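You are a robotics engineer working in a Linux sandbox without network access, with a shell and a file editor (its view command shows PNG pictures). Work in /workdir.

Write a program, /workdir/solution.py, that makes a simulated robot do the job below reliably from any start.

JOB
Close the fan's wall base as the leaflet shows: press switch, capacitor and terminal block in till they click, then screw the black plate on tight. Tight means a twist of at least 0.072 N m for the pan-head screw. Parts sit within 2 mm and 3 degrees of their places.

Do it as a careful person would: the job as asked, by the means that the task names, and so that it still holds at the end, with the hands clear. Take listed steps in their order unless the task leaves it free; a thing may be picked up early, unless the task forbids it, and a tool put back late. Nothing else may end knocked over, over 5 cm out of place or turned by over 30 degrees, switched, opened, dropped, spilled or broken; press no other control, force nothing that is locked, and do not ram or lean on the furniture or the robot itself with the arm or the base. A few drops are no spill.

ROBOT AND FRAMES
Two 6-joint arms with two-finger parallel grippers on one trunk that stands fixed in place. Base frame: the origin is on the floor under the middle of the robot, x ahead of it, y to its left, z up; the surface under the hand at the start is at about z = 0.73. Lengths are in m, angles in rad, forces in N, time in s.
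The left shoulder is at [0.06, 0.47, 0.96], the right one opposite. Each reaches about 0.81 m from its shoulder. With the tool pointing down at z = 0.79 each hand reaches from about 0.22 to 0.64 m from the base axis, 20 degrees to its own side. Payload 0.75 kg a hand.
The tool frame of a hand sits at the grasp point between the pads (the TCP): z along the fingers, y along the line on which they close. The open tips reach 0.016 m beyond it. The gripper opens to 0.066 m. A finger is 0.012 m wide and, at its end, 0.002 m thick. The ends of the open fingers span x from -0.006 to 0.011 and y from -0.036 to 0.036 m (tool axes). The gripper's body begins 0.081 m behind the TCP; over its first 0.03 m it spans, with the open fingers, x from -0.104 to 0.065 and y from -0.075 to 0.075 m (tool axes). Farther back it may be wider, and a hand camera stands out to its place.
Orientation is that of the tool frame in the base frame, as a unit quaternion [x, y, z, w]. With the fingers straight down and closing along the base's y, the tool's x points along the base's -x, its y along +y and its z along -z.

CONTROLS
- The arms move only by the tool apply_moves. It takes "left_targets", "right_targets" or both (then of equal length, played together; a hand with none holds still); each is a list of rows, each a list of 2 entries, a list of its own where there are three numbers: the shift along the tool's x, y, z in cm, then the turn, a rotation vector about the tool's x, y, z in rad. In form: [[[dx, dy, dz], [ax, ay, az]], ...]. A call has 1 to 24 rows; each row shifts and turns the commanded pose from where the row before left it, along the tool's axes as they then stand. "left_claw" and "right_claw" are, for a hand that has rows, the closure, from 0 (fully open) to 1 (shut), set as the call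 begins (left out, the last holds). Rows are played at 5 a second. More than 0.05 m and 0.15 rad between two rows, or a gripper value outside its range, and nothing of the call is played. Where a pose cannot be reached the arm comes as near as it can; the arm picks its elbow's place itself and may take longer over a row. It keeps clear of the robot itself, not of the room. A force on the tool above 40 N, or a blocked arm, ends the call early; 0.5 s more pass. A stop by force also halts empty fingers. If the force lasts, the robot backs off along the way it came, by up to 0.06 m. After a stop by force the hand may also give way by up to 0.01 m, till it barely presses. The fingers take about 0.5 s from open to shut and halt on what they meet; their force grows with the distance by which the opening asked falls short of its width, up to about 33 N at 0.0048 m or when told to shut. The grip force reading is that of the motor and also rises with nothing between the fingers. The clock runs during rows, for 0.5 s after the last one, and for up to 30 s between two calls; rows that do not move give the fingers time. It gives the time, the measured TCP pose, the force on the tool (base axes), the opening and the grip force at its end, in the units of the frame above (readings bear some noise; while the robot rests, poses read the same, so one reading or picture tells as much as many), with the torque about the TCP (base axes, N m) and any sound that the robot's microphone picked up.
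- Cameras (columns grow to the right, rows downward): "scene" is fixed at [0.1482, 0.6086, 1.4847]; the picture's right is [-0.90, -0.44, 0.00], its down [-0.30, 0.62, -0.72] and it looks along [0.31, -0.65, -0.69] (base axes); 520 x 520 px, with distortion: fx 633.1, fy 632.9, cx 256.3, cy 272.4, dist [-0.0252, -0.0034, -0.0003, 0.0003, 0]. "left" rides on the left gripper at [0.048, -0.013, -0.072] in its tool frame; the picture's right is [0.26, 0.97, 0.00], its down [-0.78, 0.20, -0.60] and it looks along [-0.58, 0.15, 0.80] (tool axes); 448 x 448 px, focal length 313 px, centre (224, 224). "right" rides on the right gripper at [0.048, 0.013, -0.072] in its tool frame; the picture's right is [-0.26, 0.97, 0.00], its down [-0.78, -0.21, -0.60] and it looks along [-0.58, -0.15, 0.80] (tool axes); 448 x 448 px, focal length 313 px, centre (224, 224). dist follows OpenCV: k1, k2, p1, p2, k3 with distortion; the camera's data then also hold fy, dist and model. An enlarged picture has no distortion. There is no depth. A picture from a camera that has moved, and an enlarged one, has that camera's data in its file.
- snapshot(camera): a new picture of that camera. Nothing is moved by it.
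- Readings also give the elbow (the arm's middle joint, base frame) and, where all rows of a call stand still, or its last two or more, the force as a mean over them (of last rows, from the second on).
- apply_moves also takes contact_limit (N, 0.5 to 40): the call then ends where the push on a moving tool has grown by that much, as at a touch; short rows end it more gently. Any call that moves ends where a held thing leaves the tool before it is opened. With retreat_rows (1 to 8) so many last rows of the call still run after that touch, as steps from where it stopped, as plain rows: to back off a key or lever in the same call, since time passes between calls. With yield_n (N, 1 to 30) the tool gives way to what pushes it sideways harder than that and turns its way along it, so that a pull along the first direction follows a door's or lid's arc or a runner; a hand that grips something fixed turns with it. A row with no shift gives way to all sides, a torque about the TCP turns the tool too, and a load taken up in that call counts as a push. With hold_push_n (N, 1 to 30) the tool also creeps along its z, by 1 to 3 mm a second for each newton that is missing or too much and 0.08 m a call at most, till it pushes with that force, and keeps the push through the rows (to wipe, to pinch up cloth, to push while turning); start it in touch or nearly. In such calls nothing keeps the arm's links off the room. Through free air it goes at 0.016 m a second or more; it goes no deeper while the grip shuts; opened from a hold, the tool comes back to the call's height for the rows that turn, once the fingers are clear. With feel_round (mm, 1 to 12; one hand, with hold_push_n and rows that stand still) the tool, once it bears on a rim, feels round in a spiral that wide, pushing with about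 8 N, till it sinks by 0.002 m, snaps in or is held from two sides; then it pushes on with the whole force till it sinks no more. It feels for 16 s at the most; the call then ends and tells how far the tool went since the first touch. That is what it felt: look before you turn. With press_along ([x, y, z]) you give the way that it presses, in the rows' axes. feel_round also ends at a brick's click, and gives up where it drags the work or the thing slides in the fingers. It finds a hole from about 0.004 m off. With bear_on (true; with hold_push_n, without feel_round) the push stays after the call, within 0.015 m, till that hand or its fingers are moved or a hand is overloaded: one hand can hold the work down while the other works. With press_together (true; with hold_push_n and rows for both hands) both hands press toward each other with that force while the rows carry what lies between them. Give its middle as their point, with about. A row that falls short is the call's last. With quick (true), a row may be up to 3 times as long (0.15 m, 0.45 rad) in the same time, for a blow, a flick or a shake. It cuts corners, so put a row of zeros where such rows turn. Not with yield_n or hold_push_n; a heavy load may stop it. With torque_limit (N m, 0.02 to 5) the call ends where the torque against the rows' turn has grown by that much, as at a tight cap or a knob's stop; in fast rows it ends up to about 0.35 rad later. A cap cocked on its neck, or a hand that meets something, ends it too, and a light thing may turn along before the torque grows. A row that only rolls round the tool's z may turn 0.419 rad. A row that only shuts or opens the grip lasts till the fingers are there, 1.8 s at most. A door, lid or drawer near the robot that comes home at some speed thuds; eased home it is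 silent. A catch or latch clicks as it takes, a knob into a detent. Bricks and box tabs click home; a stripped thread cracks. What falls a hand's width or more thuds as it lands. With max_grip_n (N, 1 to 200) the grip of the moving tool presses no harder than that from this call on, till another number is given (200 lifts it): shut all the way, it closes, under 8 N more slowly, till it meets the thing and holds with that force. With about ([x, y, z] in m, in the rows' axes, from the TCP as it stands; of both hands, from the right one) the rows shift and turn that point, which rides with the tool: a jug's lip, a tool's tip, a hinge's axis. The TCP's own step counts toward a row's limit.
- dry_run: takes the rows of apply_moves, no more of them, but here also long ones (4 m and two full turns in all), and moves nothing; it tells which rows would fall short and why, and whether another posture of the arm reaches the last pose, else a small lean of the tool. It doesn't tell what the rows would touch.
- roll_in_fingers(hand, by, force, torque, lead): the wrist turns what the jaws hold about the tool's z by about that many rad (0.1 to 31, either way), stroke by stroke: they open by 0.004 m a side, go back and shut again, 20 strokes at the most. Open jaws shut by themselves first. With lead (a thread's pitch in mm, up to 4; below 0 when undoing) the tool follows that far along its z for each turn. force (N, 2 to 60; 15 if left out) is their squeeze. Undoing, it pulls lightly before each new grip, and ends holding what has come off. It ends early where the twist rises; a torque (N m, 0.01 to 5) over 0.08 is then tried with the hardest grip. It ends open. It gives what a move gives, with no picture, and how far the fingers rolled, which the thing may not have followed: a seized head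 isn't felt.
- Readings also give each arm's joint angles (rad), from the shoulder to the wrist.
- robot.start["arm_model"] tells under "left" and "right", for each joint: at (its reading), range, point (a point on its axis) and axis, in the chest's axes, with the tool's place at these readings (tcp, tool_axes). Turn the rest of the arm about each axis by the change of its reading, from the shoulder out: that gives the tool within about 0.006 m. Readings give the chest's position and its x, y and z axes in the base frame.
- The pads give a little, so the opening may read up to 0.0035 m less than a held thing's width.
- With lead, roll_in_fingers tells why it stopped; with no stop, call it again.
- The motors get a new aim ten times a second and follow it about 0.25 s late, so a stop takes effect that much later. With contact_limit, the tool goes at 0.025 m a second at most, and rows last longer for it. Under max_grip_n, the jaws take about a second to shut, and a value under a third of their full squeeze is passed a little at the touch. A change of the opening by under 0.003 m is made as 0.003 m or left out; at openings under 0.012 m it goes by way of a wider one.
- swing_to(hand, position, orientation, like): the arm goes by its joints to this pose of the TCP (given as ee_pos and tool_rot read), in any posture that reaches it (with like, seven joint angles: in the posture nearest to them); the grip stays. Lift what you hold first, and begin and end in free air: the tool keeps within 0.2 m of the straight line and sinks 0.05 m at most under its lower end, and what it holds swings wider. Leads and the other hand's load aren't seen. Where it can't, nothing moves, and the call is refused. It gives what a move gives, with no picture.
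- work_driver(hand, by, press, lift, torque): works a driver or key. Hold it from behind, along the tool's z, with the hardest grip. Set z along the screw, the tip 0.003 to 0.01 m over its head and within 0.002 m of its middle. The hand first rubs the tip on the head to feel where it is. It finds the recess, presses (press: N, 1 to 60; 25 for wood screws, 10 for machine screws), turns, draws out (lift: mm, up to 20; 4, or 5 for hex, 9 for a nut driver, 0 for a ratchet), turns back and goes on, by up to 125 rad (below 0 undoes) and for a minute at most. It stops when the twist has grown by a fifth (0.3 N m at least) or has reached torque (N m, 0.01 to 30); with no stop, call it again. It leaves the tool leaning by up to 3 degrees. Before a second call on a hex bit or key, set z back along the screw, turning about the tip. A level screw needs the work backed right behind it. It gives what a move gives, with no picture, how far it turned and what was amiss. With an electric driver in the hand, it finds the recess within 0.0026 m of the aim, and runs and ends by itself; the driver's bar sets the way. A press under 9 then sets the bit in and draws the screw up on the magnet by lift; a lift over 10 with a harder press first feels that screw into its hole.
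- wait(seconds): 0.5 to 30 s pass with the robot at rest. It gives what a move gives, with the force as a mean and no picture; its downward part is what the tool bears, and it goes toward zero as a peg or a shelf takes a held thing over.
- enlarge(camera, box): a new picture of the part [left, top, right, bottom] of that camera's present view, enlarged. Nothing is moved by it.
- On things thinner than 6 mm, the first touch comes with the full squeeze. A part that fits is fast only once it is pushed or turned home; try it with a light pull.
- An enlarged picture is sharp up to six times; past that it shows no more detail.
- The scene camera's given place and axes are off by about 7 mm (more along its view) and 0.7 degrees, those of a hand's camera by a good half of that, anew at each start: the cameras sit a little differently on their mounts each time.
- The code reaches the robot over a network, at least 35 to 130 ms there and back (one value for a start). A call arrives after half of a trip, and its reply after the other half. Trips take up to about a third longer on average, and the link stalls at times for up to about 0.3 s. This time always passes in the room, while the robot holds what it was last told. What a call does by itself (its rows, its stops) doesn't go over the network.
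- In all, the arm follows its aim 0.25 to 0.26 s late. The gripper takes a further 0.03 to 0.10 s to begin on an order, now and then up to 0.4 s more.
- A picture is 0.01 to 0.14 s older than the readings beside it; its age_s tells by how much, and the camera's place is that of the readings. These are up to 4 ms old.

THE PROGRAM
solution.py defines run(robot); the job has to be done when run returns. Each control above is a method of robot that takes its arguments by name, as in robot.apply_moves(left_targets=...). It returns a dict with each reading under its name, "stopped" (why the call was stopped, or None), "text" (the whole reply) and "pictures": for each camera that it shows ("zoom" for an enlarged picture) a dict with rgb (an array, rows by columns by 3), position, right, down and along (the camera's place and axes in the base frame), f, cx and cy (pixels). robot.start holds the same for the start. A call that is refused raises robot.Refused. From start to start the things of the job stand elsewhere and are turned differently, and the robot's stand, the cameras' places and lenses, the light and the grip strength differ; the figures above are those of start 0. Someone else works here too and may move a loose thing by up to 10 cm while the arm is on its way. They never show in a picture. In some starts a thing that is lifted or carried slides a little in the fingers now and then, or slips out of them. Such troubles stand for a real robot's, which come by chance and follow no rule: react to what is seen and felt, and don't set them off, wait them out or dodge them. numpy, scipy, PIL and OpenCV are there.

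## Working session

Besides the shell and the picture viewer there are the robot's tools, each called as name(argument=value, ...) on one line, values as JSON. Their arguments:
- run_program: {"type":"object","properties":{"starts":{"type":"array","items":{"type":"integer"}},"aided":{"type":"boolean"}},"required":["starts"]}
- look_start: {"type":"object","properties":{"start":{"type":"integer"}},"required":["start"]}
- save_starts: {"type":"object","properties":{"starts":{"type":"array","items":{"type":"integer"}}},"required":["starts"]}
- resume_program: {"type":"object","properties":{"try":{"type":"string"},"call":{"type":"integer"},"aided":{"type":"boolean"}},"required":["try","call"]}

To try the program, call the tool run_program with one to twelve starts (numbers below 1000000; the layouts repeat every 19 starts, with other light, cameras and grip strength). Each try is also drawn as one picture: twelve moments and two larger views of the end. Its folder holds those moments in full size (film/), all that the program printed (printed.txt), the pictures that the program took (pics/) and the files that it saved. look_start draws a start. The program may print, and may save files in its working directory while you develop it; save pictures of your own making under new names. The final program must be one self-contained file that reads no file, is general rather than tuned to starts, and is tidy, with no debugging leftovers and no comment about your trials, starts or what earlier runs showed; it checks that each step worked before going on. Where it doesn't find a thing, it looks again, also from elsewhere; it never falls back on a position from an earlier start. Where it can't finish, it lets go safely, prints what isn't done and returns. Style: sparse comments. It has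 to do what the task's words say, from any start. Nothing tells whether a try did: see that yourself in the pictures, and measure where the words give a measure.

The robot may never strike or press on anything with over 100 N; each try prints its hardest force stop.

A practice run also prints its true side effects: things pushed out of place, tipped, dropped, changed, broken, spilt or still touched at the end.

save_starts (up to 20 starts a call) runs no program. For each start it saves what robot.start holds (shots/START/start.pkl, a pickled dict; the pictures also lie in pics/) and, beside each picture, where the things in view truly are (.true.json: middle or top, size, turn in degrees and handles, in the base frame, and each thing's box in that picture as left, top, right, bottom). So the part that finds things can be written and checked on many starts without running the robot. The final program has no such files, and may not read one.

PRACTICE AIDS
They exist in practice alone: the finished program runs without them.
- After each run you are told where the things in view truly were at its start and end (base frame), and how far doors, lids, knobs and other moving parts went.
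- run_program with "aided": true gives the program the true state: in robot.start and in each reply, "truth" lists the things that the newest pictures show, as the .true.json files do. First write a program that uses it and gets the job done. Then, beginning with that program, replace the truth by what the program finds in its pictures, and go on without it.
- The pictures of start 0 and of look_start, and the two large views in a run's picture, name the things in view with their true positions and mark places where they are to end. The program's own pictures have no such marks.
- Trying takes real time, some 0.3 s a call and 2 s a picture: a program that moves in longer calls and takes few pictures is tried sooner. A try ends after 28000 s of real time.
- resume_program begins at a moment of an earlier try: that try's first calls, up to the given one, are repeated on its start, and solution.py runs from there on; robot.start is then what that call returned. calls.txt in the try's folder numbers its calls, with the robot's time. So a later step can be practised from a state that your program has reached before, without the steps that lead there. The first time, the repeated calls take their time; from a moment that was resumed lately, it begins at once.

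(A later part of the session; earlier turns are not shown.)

```bash
cd /workdir && cat lib/f_rig.py
```

```text
# The robot: moving, looking, and calibrating both arms on the housing

ARM_SPREAD = np.r_[0.025, 0.02, 0.03, 0.05, 0.035, 0.07, 0, 0.001, 0.001, 0.004, 0.004, 0.01,
                   np.full(3, 0.3 * MM), np.full(3, 0.003), 1.5 * MM]
JITTER = np.repeat([[0.4 * MM, 0.0015, 0.1 * MM, 0.002], [0.4 * MM, 0.0015, 0.1 * MM, 0.0003]], 3, 1)
HOUSING, BOARD = 0, 1


def parking(arm):
    return frame((0.34, -0.4 * arm.sign, 0.99), leaning(0.25 * arm.sign, 0))


class Shot:
    """The pictures that a hand's camera takes from one place."""

    def __init__(self, rig, arm):
        rig.refresh()
        rig.stale = True
        self.robot, self.arm, self.q, self.gap = rig.robot, arm, arm.q.copy(), arm.gap
        self.tool = arm.pose()
        self.views = []

    def add(self, picture):
        view = View(picture, self.tool @ self.arm.lens(), self.arm.white)
        view.hide_fingers(self.tool, self.gap, 0.7 * MM)
        self.views.append(view)
        return view

    def whole(self):
        return self.add(self.robot.snapshot(camera=self.arm.side)["pictures"][self.arm.side])

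    def zoom(self, point, radius):
        v = carry(inv(self.tool @ self.arm.lens()), point)
        f = self.arm.f / max(v[2], 0.02)
        half = int(np.clip(radius * f, 38, 224))
        left, top = (int(c) for c in np.clip(224 + f * v[:2] - half, 0, 448 - 2 * half))
        reply = self.robot.enlarge(camera=self.arm.side, box=[left, top, left + 2 * half, top + 2 * half])
        return self.add(reply["pictures"]["zoom"])

    def place(self, tool):
        self.tool = tool
        for view in self.views:
            view.pose = tool @ self.arm.lens()


class Rig:
    def __init__(self, robot):
        self.robot = robot
        self.left, self.right = self.arms = Arm("left", robot.start), Arm("right", robot.start)
        self.places = np.array([(0.5, -0.1, 0.0)] * 2)
        self.doubt = np.diag(np.r_[ARM_SPREAD, ARM_SPREAD, np.zeros(6)] ** 2)
        self.unsettle(0.1, 0.2, MM)
        self.world = World()
        self.clicked = self.stale = False

    @property
    def housing(self):
        return flat_frame(*self.places[HOUSING])

    @property
    def board(self):
        return flat_frame(*self.places[BOARD])

    def other(self, arm):
        return self.right if arm is self.left else self.left

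    def take(self, reply):
        for arm in self.arms:
            arm.read(reply)
        self.stale = False
        self.clicked |= bool(re.search(r"heard:.*(snap|click)", reply["text"]))
        return reply

    def swing(self, arm, command):
        T = arm.chain(command)[2]
        self.take(self.robot.swing_to(hand=arm.side, position=T[:3, 3].tolist(), like=np.insert(command, 2, 0).tolist(),
                                      orientation=Rotation.from_matrix(T[:3, :3]).as_quat().tolist()))
        arm.command = command

    def reset(self, arm):
        """Give an arm a known command where it stands."""
        arm.drift = np.zeros(6)
        try:
            self.swing(arm, arm.aim(arm.q))
        except self.robot.Refused:
            arm.command = arm.q.copy()
        arm.lead = np.zeros(6)

    def play(self, paths, gap=None, rest=0, **options):
        """Run the arms' commands through lists of joint vectors, all of one length."""
        rows = {arm: [] for arm in paths}
        for commands in zip(*paths.values()):
            n = max(arm.rows_to(command) for arm, command in zip(paths, commands))
            for arm, command in zip(paths, commands):
                poses = [arm.chain(c)[2] for c in np.linspace(arm.command, command, n + 1)]
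                rows[arm] += [(twist(inv(a) @ b).reshape(2, 3) * [[100], [1]]).round(8).tolist() for a, b in zip(poses, poses[1:])]
                arm.command, arm.lead = command, arm.lead + command - arm.command
        for arm in paths:
            rows[arm] += [[[0, 0, 0], [0, 0, 0]]] * rest
            if gap is not None:
                arm.squeezing = gap == 0
                options[arm.side + "_claw"] = float(np.clip(1 - gap / WIDEST, 0, 1))
        for i in range(0, len(rows[arm]), 24):
            reply = self.take(self.robot.apply_moves(**{a.side + "_targets": r[i:i + 24] for a, r in rows.items()}, **options))
            if reply["stopped"] or "out of reach" in reply["text"]:
                for arm in paths:
                    self.reset(arm)
                raise Trouble(f"a move was stopped: {reply['stopped'] or 'out of reach'}")
        return reply

    @staticmethod
    def commands(arm, course):
        """Commands that lead an arm along a course of readings, and the way each joint goes last."""
        commands, way, mark = [], np.zeros(6), arm.q.copy()
        for q in course:
            going = abs(q - mark) > 0.0008
            way, mark = np.where(going, np.sign(q - mark), way), np.where(going, q, mark)
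            commands.append(np.where(way != 0, arm.aim(q, way), arm.command))
        return commands, way

    def follow(self, arm, course, free=True, **options):
        commands, way = self.commands(arm, course)
        reply = self.play({arm: commands}, **options)
        arm.lead = np.where(way != 0, way * arm.band(arm.q), arm.lead)
        arm.learn(0.55 * free)
        return reply

    def glide(self, arm, T, pace=20 * MM, **options):
        """Move the tool straight to a pose, at a pace per row."""
        here = arm.pose()
        step = twist(inv(here) @ T)
        n = 1 + int(max(norm(step[:3]) / pace, norm(step[3:]) / 0.1))
        return self.follow(arm, [arm.joints(blend(here, T, (i + 1) / n)) for i in range(n)], **options)

    def shift(self, arm, by, rows=1, free=True, **options):
        """Shift the command without turning it, which the arm follows most finely."""
        T, q, band = moved(arm.chain(arm.command)[2], arm.errors[18] * Z), arm.q, arm.band(arm.q)
        commands = [arm.solve(moved(T, by * (i + 1) / rows)) for i in range(rows)]
        if np.isnan(commands).any():
            raise Trouble(f"a place is beyond the {arm.side} arm's reach")
        lead = arm.lead + commands[-1] - arm.command
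        reply = self.play({arm: commands}, **options)
        gone = arm.q - q - CREEP * np.clip(lead, -band, band)
        lead = np.clip(lead - (arm.q - q), -band, band)
        arm.lead = np.where(abs(gone) > 0.001, lead + np.clip(abs(gone) / 0.004, 0.5, 1) * (np.sign(gone) * band - lead), lead)
        arm.learn(0.6 * free)
        return reply

    def creep(self, arm, step, point=TIP, **options):
        by = arm.shift_for(step, point)
        return self.shift(arm, by, 1 + int(norm(by) / (3 * MM)), rest=1, **options)

    def refresh(self):
        """Read the arms anew if they had time to creep."""
        if self.stale:
            self.take(self.robot.wait(seconds=0.5))

    def settle(self, arm, goal, point=TIP, within=0.6 * MM, tries=8, height=0.5):
        """Bring a point of the tool to a place close by, a miss in z weighed by height. Gives the miss that is left."""
        self.refresh()
        for left in range(tries, -1, -1):
            miss = goal - carry(arm.pose(), point)
            off = norm(miss * (1, 1, height))
            if off < within * (1 + 0.1 * (tries - left)) or not left:
                log("settle %d off %.1f" % (tries - left, off / MM)) if tries > 3 else None  # dbg
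                return off
            self.creep(arm, 0.9 * miss, point)

    def lower(self, arm, goal, point=TIP, within=0.8 * MM):
        """Bring a point of the tool straight down to a goal."""
        for height in (22, 16, 10, 5, 2):
            if carry(arm.pose(), point)[2] > goal[2] + (height + 2) * MM:
                self.settle(arm, goal + Z * height * MM, point, within * (1.2 + height / 10), 2)
        return self.settle(arm, goal, point, within)

    def lean_on(self, arm, forces, point=TIP, start=None, rows=3):
        """Bear on what the tool touches with about these forces, one after the other."""
        q, commands = arm.q if start is None else start, [arm.command]
        for force in np.atleast_2d(forces):
            commands += list(np.linspace(commands[-1], arm.bearing(q, force, point), rows + 1)[1:])
        reply = self.play({arm: commands[1:]}, rest=1)
        arm.lead = np.clip(commands[-1] - arm.aim(arm.q), -arm.band(q), arm.band(q))
        return reply

    def wiggle(self, arm, push, point, start, sideways):
        """Bear down and nudge to all sides, so that a held thing finds its seat."""
        self.lean_on(arm, [sideways * heading(a) - Z * push for a in np.arange(9) * np.pi / 4] + [-Z * push], point, start, 2)

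    def jaws(self, arm, gap, **options):
        return self.play({arm: [arm.command]}, gap=gap, rest=2, **options)

    def find_lens(self, arm, picture):
        """Place a hand's camera on its gripper by the outline of the open fingers. Tells if they were seen."""
        view, edges = View(picture, arm.mount), finger_edges(arm.gap)
        T, _, share = fit(lambda *_: [("dark", edges)], [view], np.eye(4), spread_of(3 * MM, 0.007),
                          np.array([2, 1.5, 1, 0.6, 0.4, 0.3]) * MM, match_fingers(view, edges))
        log("lens", arm.side, twist(T) * 1000, share)  # dbg
        if share > 0.55:
            arm.mount, arm.lens_found = inv(T) @ arm.mount, True
        return arm.lens_found

    def state(self):
        return np.r_[self.left.errors, self.right.errors, self.places.ravel()]

    def sighted(self, shot, which, x):
        """A thing's pose in a shot's camera under a state; its slope by the state, and the scatter about it."""
        first = 19 * self.arms.index(shot.arm)
        own = np.r_[first:first + 19, np.arange(3) + 38 + 3 * which]
        middle = frame(Z * 0.05 * (which == HOUSING))

        def seen(v):
            camera = shot.arm.pose(shot.q, v[:19]) @ from_twist(v[22:28]) @ shot.arm.lens(v[:19])
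            return inv(camera) @ flat_frame(*v[19:22]) @ middle @ from_twist(v[28:]) @ inv(middle)

        v = np.r_[x[own], np.zeros(12)]
        T, J = seen(v), np.zeros((6, len(x)))
        slope = np.array([twist(inv(T) @ seen(v + d)) for d in np.eye(len(v)) * 1e-4]).T / 1e-4
        J[:, own] = slope[:, :22]
        return T, J, slope[:, 22:] * JITTER[which] ** 2 @ slope[:, 22:].T

    def register(self, shot, edges, which=HOUSING):
        """Fit the housing or the board in a shot, and correct its place and the arm's model. Tells if it was seen."""
        shot.place(shot.arm.pose(shot.q))
        _, J, scatter = self.sighted(shot, which, self.state())
        expected, spread = flat_frame(*self.places[which]), J @ self.doubt @ J.T + scatter
        unsure = np.sqrt(np.trace(spread[:2, :2]) + 0.01 * spread[5, 5])
        guess = find_shell(shot.views[0], expected, spread, unsure) if which == HOUSING and unsure > 4 * MM else None
        reaches = [r * MM for r in (7, 5, 4, 3, 2.5, 2, 1.5, 1, 0.7, 0.5) if r * MM < 3 * unsure + MM]
        T, information, share = fit(edges, shot.views, expected, spread, reaches, guess)
        surprise = twist(inv(expected) @ T)
        odd = np.sqrt(surprise @ np.linalg.solve(spread, surprise))
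        log("register", shot.arm.side, which, "unsure %.1f share %.2f odd %.1f" % (unsure / MM, share, odd))  # dbg
        if share < 0.5 or odd > 7:
            return False
        noise = np.linalg.inv(information + np.eye(6))
        self.sightings.append((shot, which, inv(shot.views[0].pose) @ T, noise))
        self.adjust()
        shot.place(flat_frame(*self.places[which]) @ inv(T) @ shot.tool)
        if len(self.sightings) > 14:
            self.unsettle(0, 0)
        return True

    def adjust(self):
        """Solve for the arms' errors and the places from the sightings since the things last moved."""
        x0, doubt = self.prior
        x = self.state()
        for _ in range(3):
            slopes, misses, noises = [], [], []
            for shot, which, seen, noise in self.sightings:
                T, J, scatter = self.sighted(shot, which, x)
                slopes.append(J)
                misses.append(twist(inv(T) @ seen))
                noises.append(noise + scatter)
            J = np.vstack(slopes)
            gain = doubt @ J.T @ np.linalg.inv(J @ doubt @ J.T + block_diag(*noises))
            step = x0 + gain @ (np.concatenate(misses) + J @ (x - x0)) - x
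            x = x + step
            if abs(step).max() < 0.003:
                break
        self.left.errors, self.right.errors, self.places = x[:19], x[19:38], x[38:].reshape(2, 3)
        self.doubt = doubt - gain @ J @ doubt

    def unsettle(self, shift, turn, play=0.0):
        """Allow for the board having slid with the housing, and for the housing's play in its cradle."""
        self.doubt = (self.doubt + self.doubt.T) / 2
        self.doubt[38:, 38:] += np.kron(np.ones((2, 2)), np.diag([shift, shift, turn]) ** 2)
        self.doubt[38:41, 38:41] += np.diag([play, play, play / 0.1]) ** 2
        self.prior, self.sightings = (self.state(), self.doubt), []

    def clearance(self, arm, q):
        """The room between an arm at these readings and all else."""
        other = self.other(arm)
        T = arm.pose(q)
        own, others = (np.vstack([a.limbs(j), carry(a.pose(j), BULK)]) for a, j in ((arm, q), (other, other.q)))
        room = [self.world.room(T[None], arm.gap)[0], self.world.above(own[:LIMB_POINTS], True).min() - 0.04,
                norm(own[:, None] - others).min() - 0.07]
        if arm.held is not None:
            room.append(self.world.above(carry(T, arm.held), True).min())
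        return min(room)

    def leg(self, arm, start, goal):
        """A free course of readings, raised at the shoulder where it has to be; None if there is none."""
        n = 5 + int(abs(goal - start).max() / 0.1)
        share = np.arange(1, n + 1) / n
        ends = self.clearance(arm, start), self.clearance(arm, goal)
        needed = np.minimum(0.025, np.minimum(ends[0] + 0.04 * share, ends[1] + 0.04 * (1 - share)) - 2 * MM)
        direct = start + share[:, None] * (goal - start)
        for rise in (0, 0.08, 0.16, 0.3, 0.5):
            lift = rise * np.eye(6)[1]
            if all(self.clearance(arm, q - lift) >= need for q, need in zip(direct, needed)):
                return list(direct) if rise == 0 else [start - lift, *(direct - lift), goal - lift / 2, goal]
        return None

    def route(self, arm, goal):
        """A course of readings to a goal, if need be by way of the parking place."""
        course, via = self.leg(arm, arm.q, goal), arm.joints(parking(arm))
        if course is None:
            first, second = self.leg(arm, arm.q, via), self.leg(arm, via, goal)
            course = first and second and first + second
        if course is None:
            raise Trouble(f"the {arm.side} arm finds no free way")
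        return course

    def travel(self, arm, T, **options):
        self.reset(arm)
        self.follow(arm, self.route(arm, arm.joints(T)), **options)

    def rise(self, arm, height=0.045, pace=10 * MM):
        """Lift the tool, as straight up as the arm's reach allows."""
        T = arm.pose()
        inward = unit((arm.shoulder - T[:3, 3]) * (1, 1, 0))
        ways = [moved(T, height * (Z + k * inward)) for k in (0, 0.2, 0.5)] + [moved(T, Z * height / 2)]
        self.glide(arm, next((way for way in ways if arm.slack(way) > 0), T), pace=pace, rest=1)

    def park(self, arm):
        if norm(twist(inv(parking(arm)) @ arm.pose())) > 0.05:
            self.travel(arm, parking(arm))

    def shadow(self, arm, target, sights):
        """Which sights to a target pass through a hand."""
        points = carry(inv(arm.pose()), target - sights[:, None] * np.arange(10, 160, 8)[:, None] * MM) - TIP
        return ((abs(points[..., 2] + 0.1) < 0.105) & (norm(points[..., :2]) < 0.015 - 0.7 * points[..., 2])).any(1)

    def vantage(self, arm, target, distance, side=(0, 0, 1), roll=None, avoid=(), pixel=(215, 190)):
        """The way to a place where the camera sees a target from about the given side, not along earlier sights."""
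        sights = np.array([-Z] + [heading(a) * np.sin(b) - Z * np.cos(b)
                                  for b in np.arange(10, 71, 10) * DEG for a in np.arange(0, 360, 20) * DEG])
        cost = angle(-sights, np.array(side, float)) + sum(2 * np.maximum(0, 0.6 - angle(sights, sight)) for sight in avoid)
        cost += 2 * (self.world.hides(target, sights) | self.shadow(self.other(arm), target, sights))
        k, rolls, farther = (grid.ravel() for grid in np.meshgrid(range(len(sights)), np.arange(0, 360, 15) * DEG, (0, 0.04, 0.08, 0.14)))
        right = unit(np.cross(sights[k], np.c_[np.cos(rolls), np.sin(rolls), 0 * rolls]))
        T = np.tile(np.eye(4), (len(k), 1, 1))
        T[:, :3, :3] = np.stack([right, np.cross(sights[k], right), sights[k]], -1)
        T[:, :3, 3] = target - (distance + farther)[:, None] * sights[k]
        T = T @ from_twist(np.array([0, 0, 0, pixel[1] - 224, 224 - pixel[0], 0]) / 313) @ inv(arm.lens())
        slack, q = arm.slack(T), arm.solve(T)
        cost = cost[k] + 8 * farther + 0.05 * np.nan_to_num(abs(q - arm.q).sum(1)) - np.minimum(slack, 0.25)
        others = carry(self.other(arm).pose(), BULK)
        cost += 3 * (norm(carry(T, np.outer((0, -0.1), Z))[:, :, None] - others).min((1, 2)) < 0.13)
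        if roll is not None:
            cost += 0.5 * abs(wrap(rolls - roll))
        for k in np.argsort(cost + 100 * (slack < 0.08))[:1200]:
            if slack[k] >= 0.08 and self.clearance(arm, q[k] - arm.errors[:6]) > 0.02:
                try:
                    return self.route(arm, arm.joints(T[k]))
                except Trouble:
                    continue
        raise Trouble(f"the {arm.side} camera cannot be brought to look")

    def look(self, arm, target, distance, **wishes):
        self.follow(arm, self.vantage(arm, target, distance, **wishes), gap=None if arm.held is not None else WIDEST, rest=2)
        return Shot(self, arm)
```

```bash
cd /workdir && cat lib/g_bench.py lib/j_job.py
```

```text
# What lies where

class Bench:
    """Knows the things on the table, and looks for them."""

    def __init__(self, robot):
        self.robot, self.rig = robot, Rig(robot)
        self.home = None
        self.loose, self.fitted = [], []
        self.plate, self.closed = None, False
        self.lost = None

    def chart(self, without=None):
        """Redraw the map of heights from what is known."""
        rig, world = self.rig, World()
        home = rig.board if self.home is None else self.home
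        places = [carry(inv(home), thing.place) / MM for thing in self.loose]
        foot = max([120] + [min(x + 25, 150) for x, y, _ in places if y < 250])
        for z in range(20, 290, 20):
            world.add(carry(home, box((foot + 0.33 * (z - 20), 400), (-300, 240), (z,))))
        for ys in ((255, 520), (-560, -270)):
            world.add(carry(home, box((max(foot, 140), 400), ys, (60,))))
        for corners in FIXTURES:
            world.add(carry(rig.board, corners))
        for corners in INSIDE + (LID if self.closed else []):
            world.add(carry(rig.housing, corners))
        world.add(carry(rig.housing, pear(1.5, RIM)[:, :3]), wall=4)
        for corners in self.solids(without) + ([] if self.plate is None else [carry(self.plate, solid) for solid in LID]):
            world.add(corners)
        rig.world = world.finish()

    def solids(self, without=None):
        return ([carry(self.rig.housing, corners) for thing in self.fitted for corners in thing.solids()]
                + [corners for thing in self.loose if thing is not without for corners in thing.solids()])

    def housing_edges(self, view, T):
        if self.closed:
            return CLOSED_EDGES
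        return [("light", open_housing_edges(len(self.fitted)))]

    def view_housing(self, arm, distance, **wishes):
        middle = carry(self.rig.housing, Z * 0.05)
        shot = self.rig.look(arm, middle, distance, **wishes)
        shot.whole()
        shot.zoom(middle, 0.12)
        seen = self.rig.register(shot, self.housing_edges)
        if seen and arm.white.min() == 1:
            view = shot.views[-1]
            uv = view.project(carry(self.rig.housing, box((-32, -26, 26, 32), range(-30, 70, 5), (21,))))
            colour = np.median(sample(view.rgb, uv[view.shows(uv)]), axis=0)
            arm.white = colour / colour.mean()
            log("white", arm.white, colour)  # dbg
        self.chart()
        return seen

    def find_housing(self, arm, looks=1):
        """Measure the housing's place anew, from farther off each time that it is not where it was."""
        sides = Z, (-0.5, -0.5 * arm.sign, 1), (-0.4, 0.3 * arm.sign, 1)
        misses = 0
        self.rig.unsettle(3 * MM, 0.015, MM)
        for side in sides * 3:
            if self.view_housing(arm, 0.24 + 0.02 * misses, side=side):
                looks -= 1
                if looks <= 0:
                    return
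            else:
                misses, looks = misses + 1, 2
                self.rig.unsettle(0.012 * misses, 0.05 * misses, MM)
        raise Trouble("the housing is nowhere to be seen")

    def glance(self, arm):
        """Correct the housing's place from where a hand stands, past what it holds. Tells if it was seen."""
        shot = Shot(self.rig, arm)
        view = shot.whole()
        if arm.held is not None:
            view.hidden |= view.mask([carry(shot.tool, arm.held)], 6)
        self.rig.unsettle(MM, 0.005, 0.5 * MM)
        keep(self.rig, shot, "glance")  # dbg
        return self.rig.register(shot, self.housing_edges)

    def has_fitted(self, kind):
        return any(thing.kind is kind for thing in self.fitted)

    def missing(self, kind):
        return (4 if kind is SCREW else 1) - sum(thing.kind is kind for thing in self.loose + self.fitted)

    def notice(self, shot, kind, anywhere):
        """Add the things of a kind that a shot newly shows; unless they may be anywhere, off the housing only."""
        rig, view = self.rig, shot.views[0]
        tone, size, floor = kind.blob
        known = [*(carry(rig.board, corners) for corners in DRIVER), *self.solids()] + [carry(rig.housing, SHELL)] * (not anywhere)
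        scale = view.f / (view.pose[2, 3] - TABLE)
        covered = view.mask(known, 2 * MM * scale)
        for tone in sorted({tone, kind.tones[0] if anywhere and kind is not SCREW else tone}):
            for uv in blobs(view, tone, size * scale, floor, covered)[:3 + 2 * self.missing(kind) + 4 * anywhere]:
                ray = np.vstack([view.on_level(uv, TABLE + z * MM + 0.5 * kind.reach) for z in range(62 if anywhere else 19, -1, -1)])
                place = ray[np.argmax(ray[:, 2] - 0.5 * kind.reach < rig.world.level(ray) + MM)]
                ground = rig.world.level(place)
                on_table = place[0] > 0.19 and place[1] < self.home[1, 3] + 0.57
                if not (self.missing(kind) and (on_table or ground > TABLE + MM) and ground < TABLE + (0.065 if anywhere else 0.035)):
                    continue
                zoom = shot.zoom(place, 1.8 * kind.size)
                pose, share, score = kind.search([zoom], place, (0.6 * kind.reach, 0.6 * kind.reach, 0))
                log("notice", kind.name, place * 1000, "share %.2f score %.2f body %.2f" % (share, score, kind.body_in(zoom, pose)), near_truth(pose))  # dbg
                new = all(norm(thing.place - pose[:3, 3]) > 6 * MM for thing in self.loose)
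                if new and share > 0.5 and score > kind.plain and kind.body_in(zoom, pose) > 1:
                    self.loose.append(Thing(kind, pose))
                    self.chart()

    def survey(self, done):
        """Look over the table from place after place, first where a thing was lost, till enough is found."""
        rig = self.rig
        spots = [carry(rig.board, (0, y, 0.015)) for y in (0.19, 0.33)]
        spots += [np.array([x, self.home[1, 3] + y, 0.745]) for x in (self.home[0, 3] + 0.09, 0.28) for y in (0.2, 0.34)]
        spots += [carry(rig.board, (x, y, 0.015)) for y in (0.26, 0.1, 0.4, -0.06) for x in (0.11, -0.11)]
        if self.lost is not None:
            near = np.r_[self.lost[:2], min(rig.world.level(self.lost), TABLE + 0.06) + 0.01]
            spots += [carry(rig.housing, (0, y, 0.04)) for y in (0.06, -0.06)]
            spots = [near] + sorted(spots, key=lambda spot: norm(spot - near))
        for side, spot in itertools.product((Z, (-0.4, 0.4, 1), (0.2, -0.5, 1)), spots):
            if done():
                return
            shot = rig.look(rig.left, spot, 0.25, side=side)
            shot.whole()
            rig.register(shot, board_edges, BOARD)
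            self.chart()
            for kind in (*PARTS, SCREW):
                if self.missing(kind):
                    self.notice(shot, kind, self.lost is not None and self.closed == (kind is SCREW))
            keep(rig, shot, "survey")  # dbg

    def recover(self, place):
        """Look for a lost thing about the place where it was lost."""
        count, looks = len(self.loose), itertools.count()
        self.lost = place
        self.survey(lambda: len(self.loose) > count or next(looks) >= 3)
        self.loose = self.loose[count:] + self.loose[:count]

    def locate(self, thing):
        """Measure a thing's pose from several sides. Tells whether it is still there."""
        rig, kind, views, sights = self.rig, thing.kind, [], []
        self.chart(thing)
        for side in (Z, (-0.7, 0.4, 1), (-0.4, -0.7, 1), (0.6, 0.3, 0.8), (-1, 0, 0.7)):
            shot = rig.look(rig.left, thing.place, 0.16, side=side, avoid=sights)
            views.append(shot.zoom(thing.place, 1.3 * kind.size + 0.01))
            keep(rig, shot, "close", kind=kind.name, pose=thing.pose)  # dbg
            sights.append(unit(thing.place - views[-1].pose[:3, 3]))
            if len(views) >= 3:
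                pose, share, score = kind.search(views, thing.place, (0.01, 0.01, 0.012))
                sure = kind.right_way_up(views, pose)[1]
                log("locate", kind.name, pose[:3, 3] * 1000, pose[:3, 2], "share %.2f score %.2f sure %.2f" % (share, score, sure), near_truth(pose))  # dbg
                if share < 0.4:
                    break
                if share > 0.55 and sure > 0.1 or len(views) == 5:
                    thing.pose = self.grounded(kind, pose)
                    return True
        self.loose.remove(thing)
        self.lost = thing.place
        self.chart()
        return False

    def grounded(self, kind, pose):
        """A measured pose, made to rest on what lies under it."""
        tilt = np.cross(kind.at_rest(pose), pose[2, :3])
        if norm(tilt) < 5 * DEG:
            pose = pose @ turn(tilt)
        corners = carry(pose, kind.corners)
        gaps = corners[:, 2] - self.rig.world.level(corners)
        gaps = gaps[abs(gaps) < 4 * MM]
        log("grounded", norm(tilt) / DEG, gaps.min() / MM if len(gaps) else None)  # dbg
        return moved(pose, -Z * gaps.min()) if len(gaps) else pose

    def find(self, kind):
        """A loose thing of a kind, freshly measured."""
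        for _ in range(5):
            self.survey(lambda: any(thing.kind is kind for thing in self.loose))
            thing = next((thing for thing in self.loose if thing.kind is kind), None)
            if thing is None:
                break
            if self.locate(thing):
                return thing
        raise Trouble(f"the {kind.name} is nowhere to be seen")
# The job

WORKPLACE = np.array([0.40, 0.04])
NEAREST = 0.205


class Job:
    def __init__(self, robot):
        self.robot, self.bench = robot, Bench(robot)
        self.rig, self.hand, self.plate = self.bench.rig, Hand(self.bench), Plate(self.bench)
        self.screws, self.begun = Screws(self.bench, self.hand), set()

    def get_ready(self):
        """Calibrate both hands' cameras and both arms on the housing."""
        rig, bench = self.rig, self.bench
        for arm in rig.arms:
            rig.swing(arm, arm.joints(parking(arm)))
        bench.chart()
        for arm in (rig.right, rig.left):
            picture, s = self.robot.start["pictures"][arm.side], arm.sign
            for side in (Z, (-0.5, 0, 1), (0, -0.5 * s, 1)):
                if arm.lens_found or rig.find_lens(arm, picture):
                    break
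                rig.look(arm, carry(rig.housing, Z * 0.05), 0.25, side=side)
                picture = self.robot.snapshot(camera=arm.side)["pictures"][arm.side]
            looks = ((0.36, Z, None), (0.27, Z, s * 1.57), (0.24, (-0.5, 0, 1), 0), (0.24, (0, -0.5 * s, 1), -s * 1.57),
                     (0.22, (-0.5, -0.5 * s, 1), 3.14), (0.2, Z, None))
            if sum(bench.view_housing(arm, distance, side=side, roll=roll) for distance, side, roll in looks) < 4:
                raise Trouble(f"the {arm.side} camera does not find the housing")
            rig.park(arm)
        bench.home = rig.board

    def drag(self, grips, gap, stops):
        """Slide the board by one of these grips on the housing, so that the housing passes through the stops."""
        rig, arm = self.rig, self.rig.right
        places = [rig.housing] + stops
        joints = np.array([arm.solve(place @ grips) for place in places])
        slack = np.min([arm.slack(moved(place @ grips, Z * rise)) for place in places for rise in (0, 0.05)], 0)
        ease = np.minimum(slack, 0.2) + 0.2 * grips[:, 2, 2] ** 2
        room = np.minimum(rig.world.room(places[0] @ grips, gap), rig.world.rooms(places[-1] @ grips, gap)[1])
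        ease[(slack < 0.02) | (room < MM) | ~(abs(np.diff(joints, axis=0)).max((0, 2)) < 1.5)] = -1
        if ease.max() < 0:
            raise Trouble("the housing cannot be gripped")
        grip = grips[ease.argmax()]
        log("drag", ease.max(), np.arccos(-grip[2, 2]) / DEG)  # dbg
        rig.travel(arm, moved(rig.housing @ grip, Z * 0.05), gap=gap, rest=1)
        if not self.bench.glance(arm):
            raise Trouble("the housing is not where it was")
        before = rig.housing
        rig.glide(arm, moved(before @ grip, Z * 0.035))
        rig.glide(arm, before @ grip, pace=8 * MM)
        rig.jaws(arm, 0.0)
        hold = inv(before) @ arm.pose()
        log("gap", arm.gap)  # dbg
        try:
            for place in stops:
                goal = moved(place @ hold, -Z * MM)
                rig.glide(arm, goal, pace=7 * MM, free=False)
                log("  short", twist(inv(place) @ arm.pose() @ inv(hold)) * 1000)  # dbg
                for _ in range(4):
                    miss = (goal - arm.pose())[:3, 3] * (1, 1, 0)
                    step = unit(miss) * min(norm(miss), 0.009)
                    if norm(miss) < 6 * MM or arm.slack(moved(arm.chain(arm.command)[2], step)) < 0.02:
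                        break
                    reply = rig.shift(arm, step, 3, free=False)
                    log("  then", twist(inv(place) @ arm.pose() @ inv(hold)) * 1000, reply["right_contact_force"])  # dbg
            rig.lean_on(arm, 0 * Z)
        finally:
            place = arm.pose() @ inv(hold)
            rig.places += np.r_[place[:2, 3], yaw_of(place)] - rig.places[HOUSING]
            rig.unsettle(5 * MM, 0.08, MM)
            if self.bench.plate is not None:
                self.bench.plate = rig.housing @ inv(before) @ self.bench.plate
            self.bench.chart()
        rig.jaws(arm, gap)
        rig.rise(arm)
        self.bench.find_housing(arm, 2)

    def bring_near(self):
        """Slide the board to where both arms reach the housing from above."""
        rig = self.rig
        self.plate.locate()
        for _ in range(3):
            x, y = rig.housing[:2, 3]
            least = NEAREST + x - carry(self.bench.plate, LID[0])[:, 0].min()
            goal = flat_frame(max(WORKPLACE[0], least), WORKPLACE[1])
            off = twist(inv(goal) @ rig.housing)
            log("off workplace", off * 1000)  # dbg
            if norm(off[:2]) < 0.022 and abs(off[5]) < 8 * DEG:
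                rig.park(rig.right)
                return self.bench.find_housing(rig.left, 2)
            stops = [flat_frame(max(WORKPLACE[0] - 0.025, least), y), flat_frame(goal[0, 3], y)] * int(abs(off[1]) > 0.04)
            self.drag(grips_across((-54.8, -15, 34), 9.5 * DEG), 0.022, stops + [goal])
        raise Trouble("the board does not slide to its place")

    def put_back(self):
        """Slide the board back to where it was, a little short so as not to touch what stands behind it."""
        rig, home = self.rig, moved(self.bench.home, -X * 0.012)
        rig.park(rig.left)
        self.bench.find_housing(rig.right)
        for _ in range(4):
            ends = np.outer((-0.3, 0.3), Y)
            log("off home", (carry(rig.housing, ends) - carry(home, ends)) * 1000)  # dbg
            if norm(carry(rig.housing, ends) - carry(home, ends)).max() < 0.022:
                return
            stops = [flat_frame(min(rig.housing[0, 3], home[0, 3]), home[1, 3], yaw_of(home)), home]
            self.drag(np.vstack([grips_across((0, 10, 65), across) for across in (0, np.pi / 2)]), WIDEST, stops)
        raise Trouble("the board does not slide back")

    def set_in(self, kind):
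        """Put a part into its seat."""
        rig, hand, arm = self.rig, self.hand, self.rig.left
        goal = hand.fetch(kind, lambda: [moved(rig.housing @ kind.seat @ spin, Z * 3 * MM) for spin in kind.spins])
        seat, rise = inv(rig.housing) @ goal, 13 * MM - kind.corners[:, 2].min() - kind.half[2]
        for _ in range(3):
            rig.travel(arm, moved(rig.housing @ seat, Z * 0.05) @ inv(hand.hold), rest=2)
            self.bench.glance(arm)
            goal = rig.housing @ seat
            hand.bring(goal, rise)
            rig.glide(arm, moved(goal, Z * (rise - 3 * MM)) @ inv(hand.hold))
            foot = carry(hand.hold, -Z * kind.half[2])
            for height in np.arange(rise - 4 * MM, 3 * MM, -5 * MM):
                rig.settle(arm, carry(goal, Z * (height - kind.half[2])), foot, 0.8 * MM, 3)
                log("down", carry(inv(rig.housing), carry(arm.pose(), foot)) * 1000)  # dbg
            start = arm.q
            rig.lean_on(arm, np.outer((4, 8, 12), -Z), foot, start)
            for sideways, highest in ((2.5, 4), (4, 4.5), (None, 6.8)):
                log("lean", carry(inv(rig.housing), carry(arm.pose(), foot)) * 1000)  # dbg
                if carry(arm.pose(), foot)[2] < TABLE + (SEAT_FLOOR + highest) * MM:
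                    rig.lean_on(arm, -Z * 0.5, foot)
                    return hand.let_go()
                if sideways:
                    rig.wiggle(arm, 11, foot, start, sideways)
            rig.rise(arm, 0.03, 5 * MM)
        raise Trouble(f"the {kind.name} does not go into its seat")

    def press_home(self, kind):
        """Press on a part with the shut fingers, harder and harder, till it clicks."""
        rig, arm = self.rig, self.rig.left
        top = carry(rig.housing @ kind.seat, Z * kind.corners[:, 2].max())
        tools = np.array([frame(top, leaning(toward, lean, roll)) @ frame(-TIP) for toward in np.arange(0, 360, 15) * DEG
                          for lean in np.arange(0, 36, 5) * DEG for roll in (0, np.pi)])
        slack = np.minimum(arm.slack(tools), arm.slack(moved(tools, Z * 0.03)))
        tool = tools[np.argmax(np.minimum(slack, 0.3) - 0.5 * np.arccos(-tools[:, 2, 2]))]
        rig.travel(arm, moved(tool, Z * 0.03), gap=0.0)
        rig.glide(arm, moved(tool, Z * 0.012), pace=8 * MM)
        rig.lower(arm, top + Z * 6 * MM)
        start = arm.joints(moved(arm.pose(), -Z * 5 * MM))
        for force in range(4, 52, 4):
            reply = rig.lean_on(arm, -Z * force, start=start, rows=2)
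            height = (carry(arm.pose(), TIP) - top)[2]
            log("press", force, (carry(arm.pose(), TIP) - top) * 1000, reply["left_contact_force"])  # dbg
            if rig.clicked or force > 12 and abs(height) > 6 * MM:
                break
        rig.lean_on(arm, -Z * 0.5)
        rig.rise(arm)

    def fit_part(self, kind):
        self.rig.clicked = False
        thing = self.set_in(kind)
        try:
            if not self.rig.clicked:
                self.press_home(kind)
        finally:
            if self.rig.clicked:
                self.bench.fitted.append(Thing(kind, kind.seat))
            else:
                self.bench.loose.insert(0, thing)
            self.bench.chart()
        if not self.rig.clicked:
            raise Trouble(f"the {kind.name} does not click home")

    def fasten(self, boss):
        """Put a screw in and tighten it, going on from where an earlier attempt got to."""
        again = boss in self.begun
        self.begun.add(boss)
        if not (again and self.screws.is_in(boss)):
            if again and boss == BOSSES[0] and not self.plate.lies_in():
                self.plate.lay_on()
            self.screws.insert(boss)
        self.screws.tighten(boss)

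    def regroup(self):
        """After a mishap: free both hands and bring them clear."""
        rig = self.rig
        for handler in (self.plate, self.hand):
            arm = handler.arm
            try:
                handler.get_free()
            except Trouble:
                handler.forget()
            if arm.squeezing:
                rig.jaws(arm, arm.gap + OPENING)
            if arm.pose()[2, 3] < TABLE + 0.12:
                rig.rise(arm)
            rig.reset(arm)
            self.bench.chart()
            rig.park(arm)

    def steps(self):
        """The steps of the job: a name, what to do, and the hand that looks at the housing before another attempt."""
        rig, bench = self.rig, self.bench
        yield "calibrating", self.get_ready, None
        yield "bringing the board near", self.bring_near, rig.right
        yield "finding the parts", lambda: bench.survey(lambda: not any(map(bench.missing, (*PARTS, SCREW)))), rig.left
        for kind in PARTS:
            yield f"pressing in the {kind.name}", lambda: bench.has_fitted(kind) or self.fit_part(kind), rig.left
        yield "laying the plate on", self.plate.lay_on, None
        for i, boss in enumerate(BOSSES):
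            yield f"fastening screw {i + 1}", lambda: self.fasten(boss), rig.left
        yield "putting the board back", self.put_back, None

    def attempt(self, name, step, looker):
        """Do a step, starting it anew after a mishap. Tells whether it worked."""
        for again in range(8):
            try:
                if again:
                    self.regroup()
                    if looker:
                        self.bench.find_housing(looker)
                step()
                return True
            except (Trouble, self.robot.Refused, ArithmeticError, LookupError, ValueError, cv2.error) as trouble:
                print(f"{name}: {trouble}")
                log("TROUBLE", name, ":", trouble, "call", SPY[0].n, "" if isinstance(trouble, Trouble) else __import__("traceback").format_exc())  # dbg
        return False


def run(robot):
    job = Job(robot)
    steps = job.steps()
    for name, step, looker in steps:
        if not job.attempt(name, step, looker):
            print("Not done:", ", ".join([name] + [later for later, _, _ in steps]))
            break
    job.attempt("clearing the hands", job.regroup, None)
```

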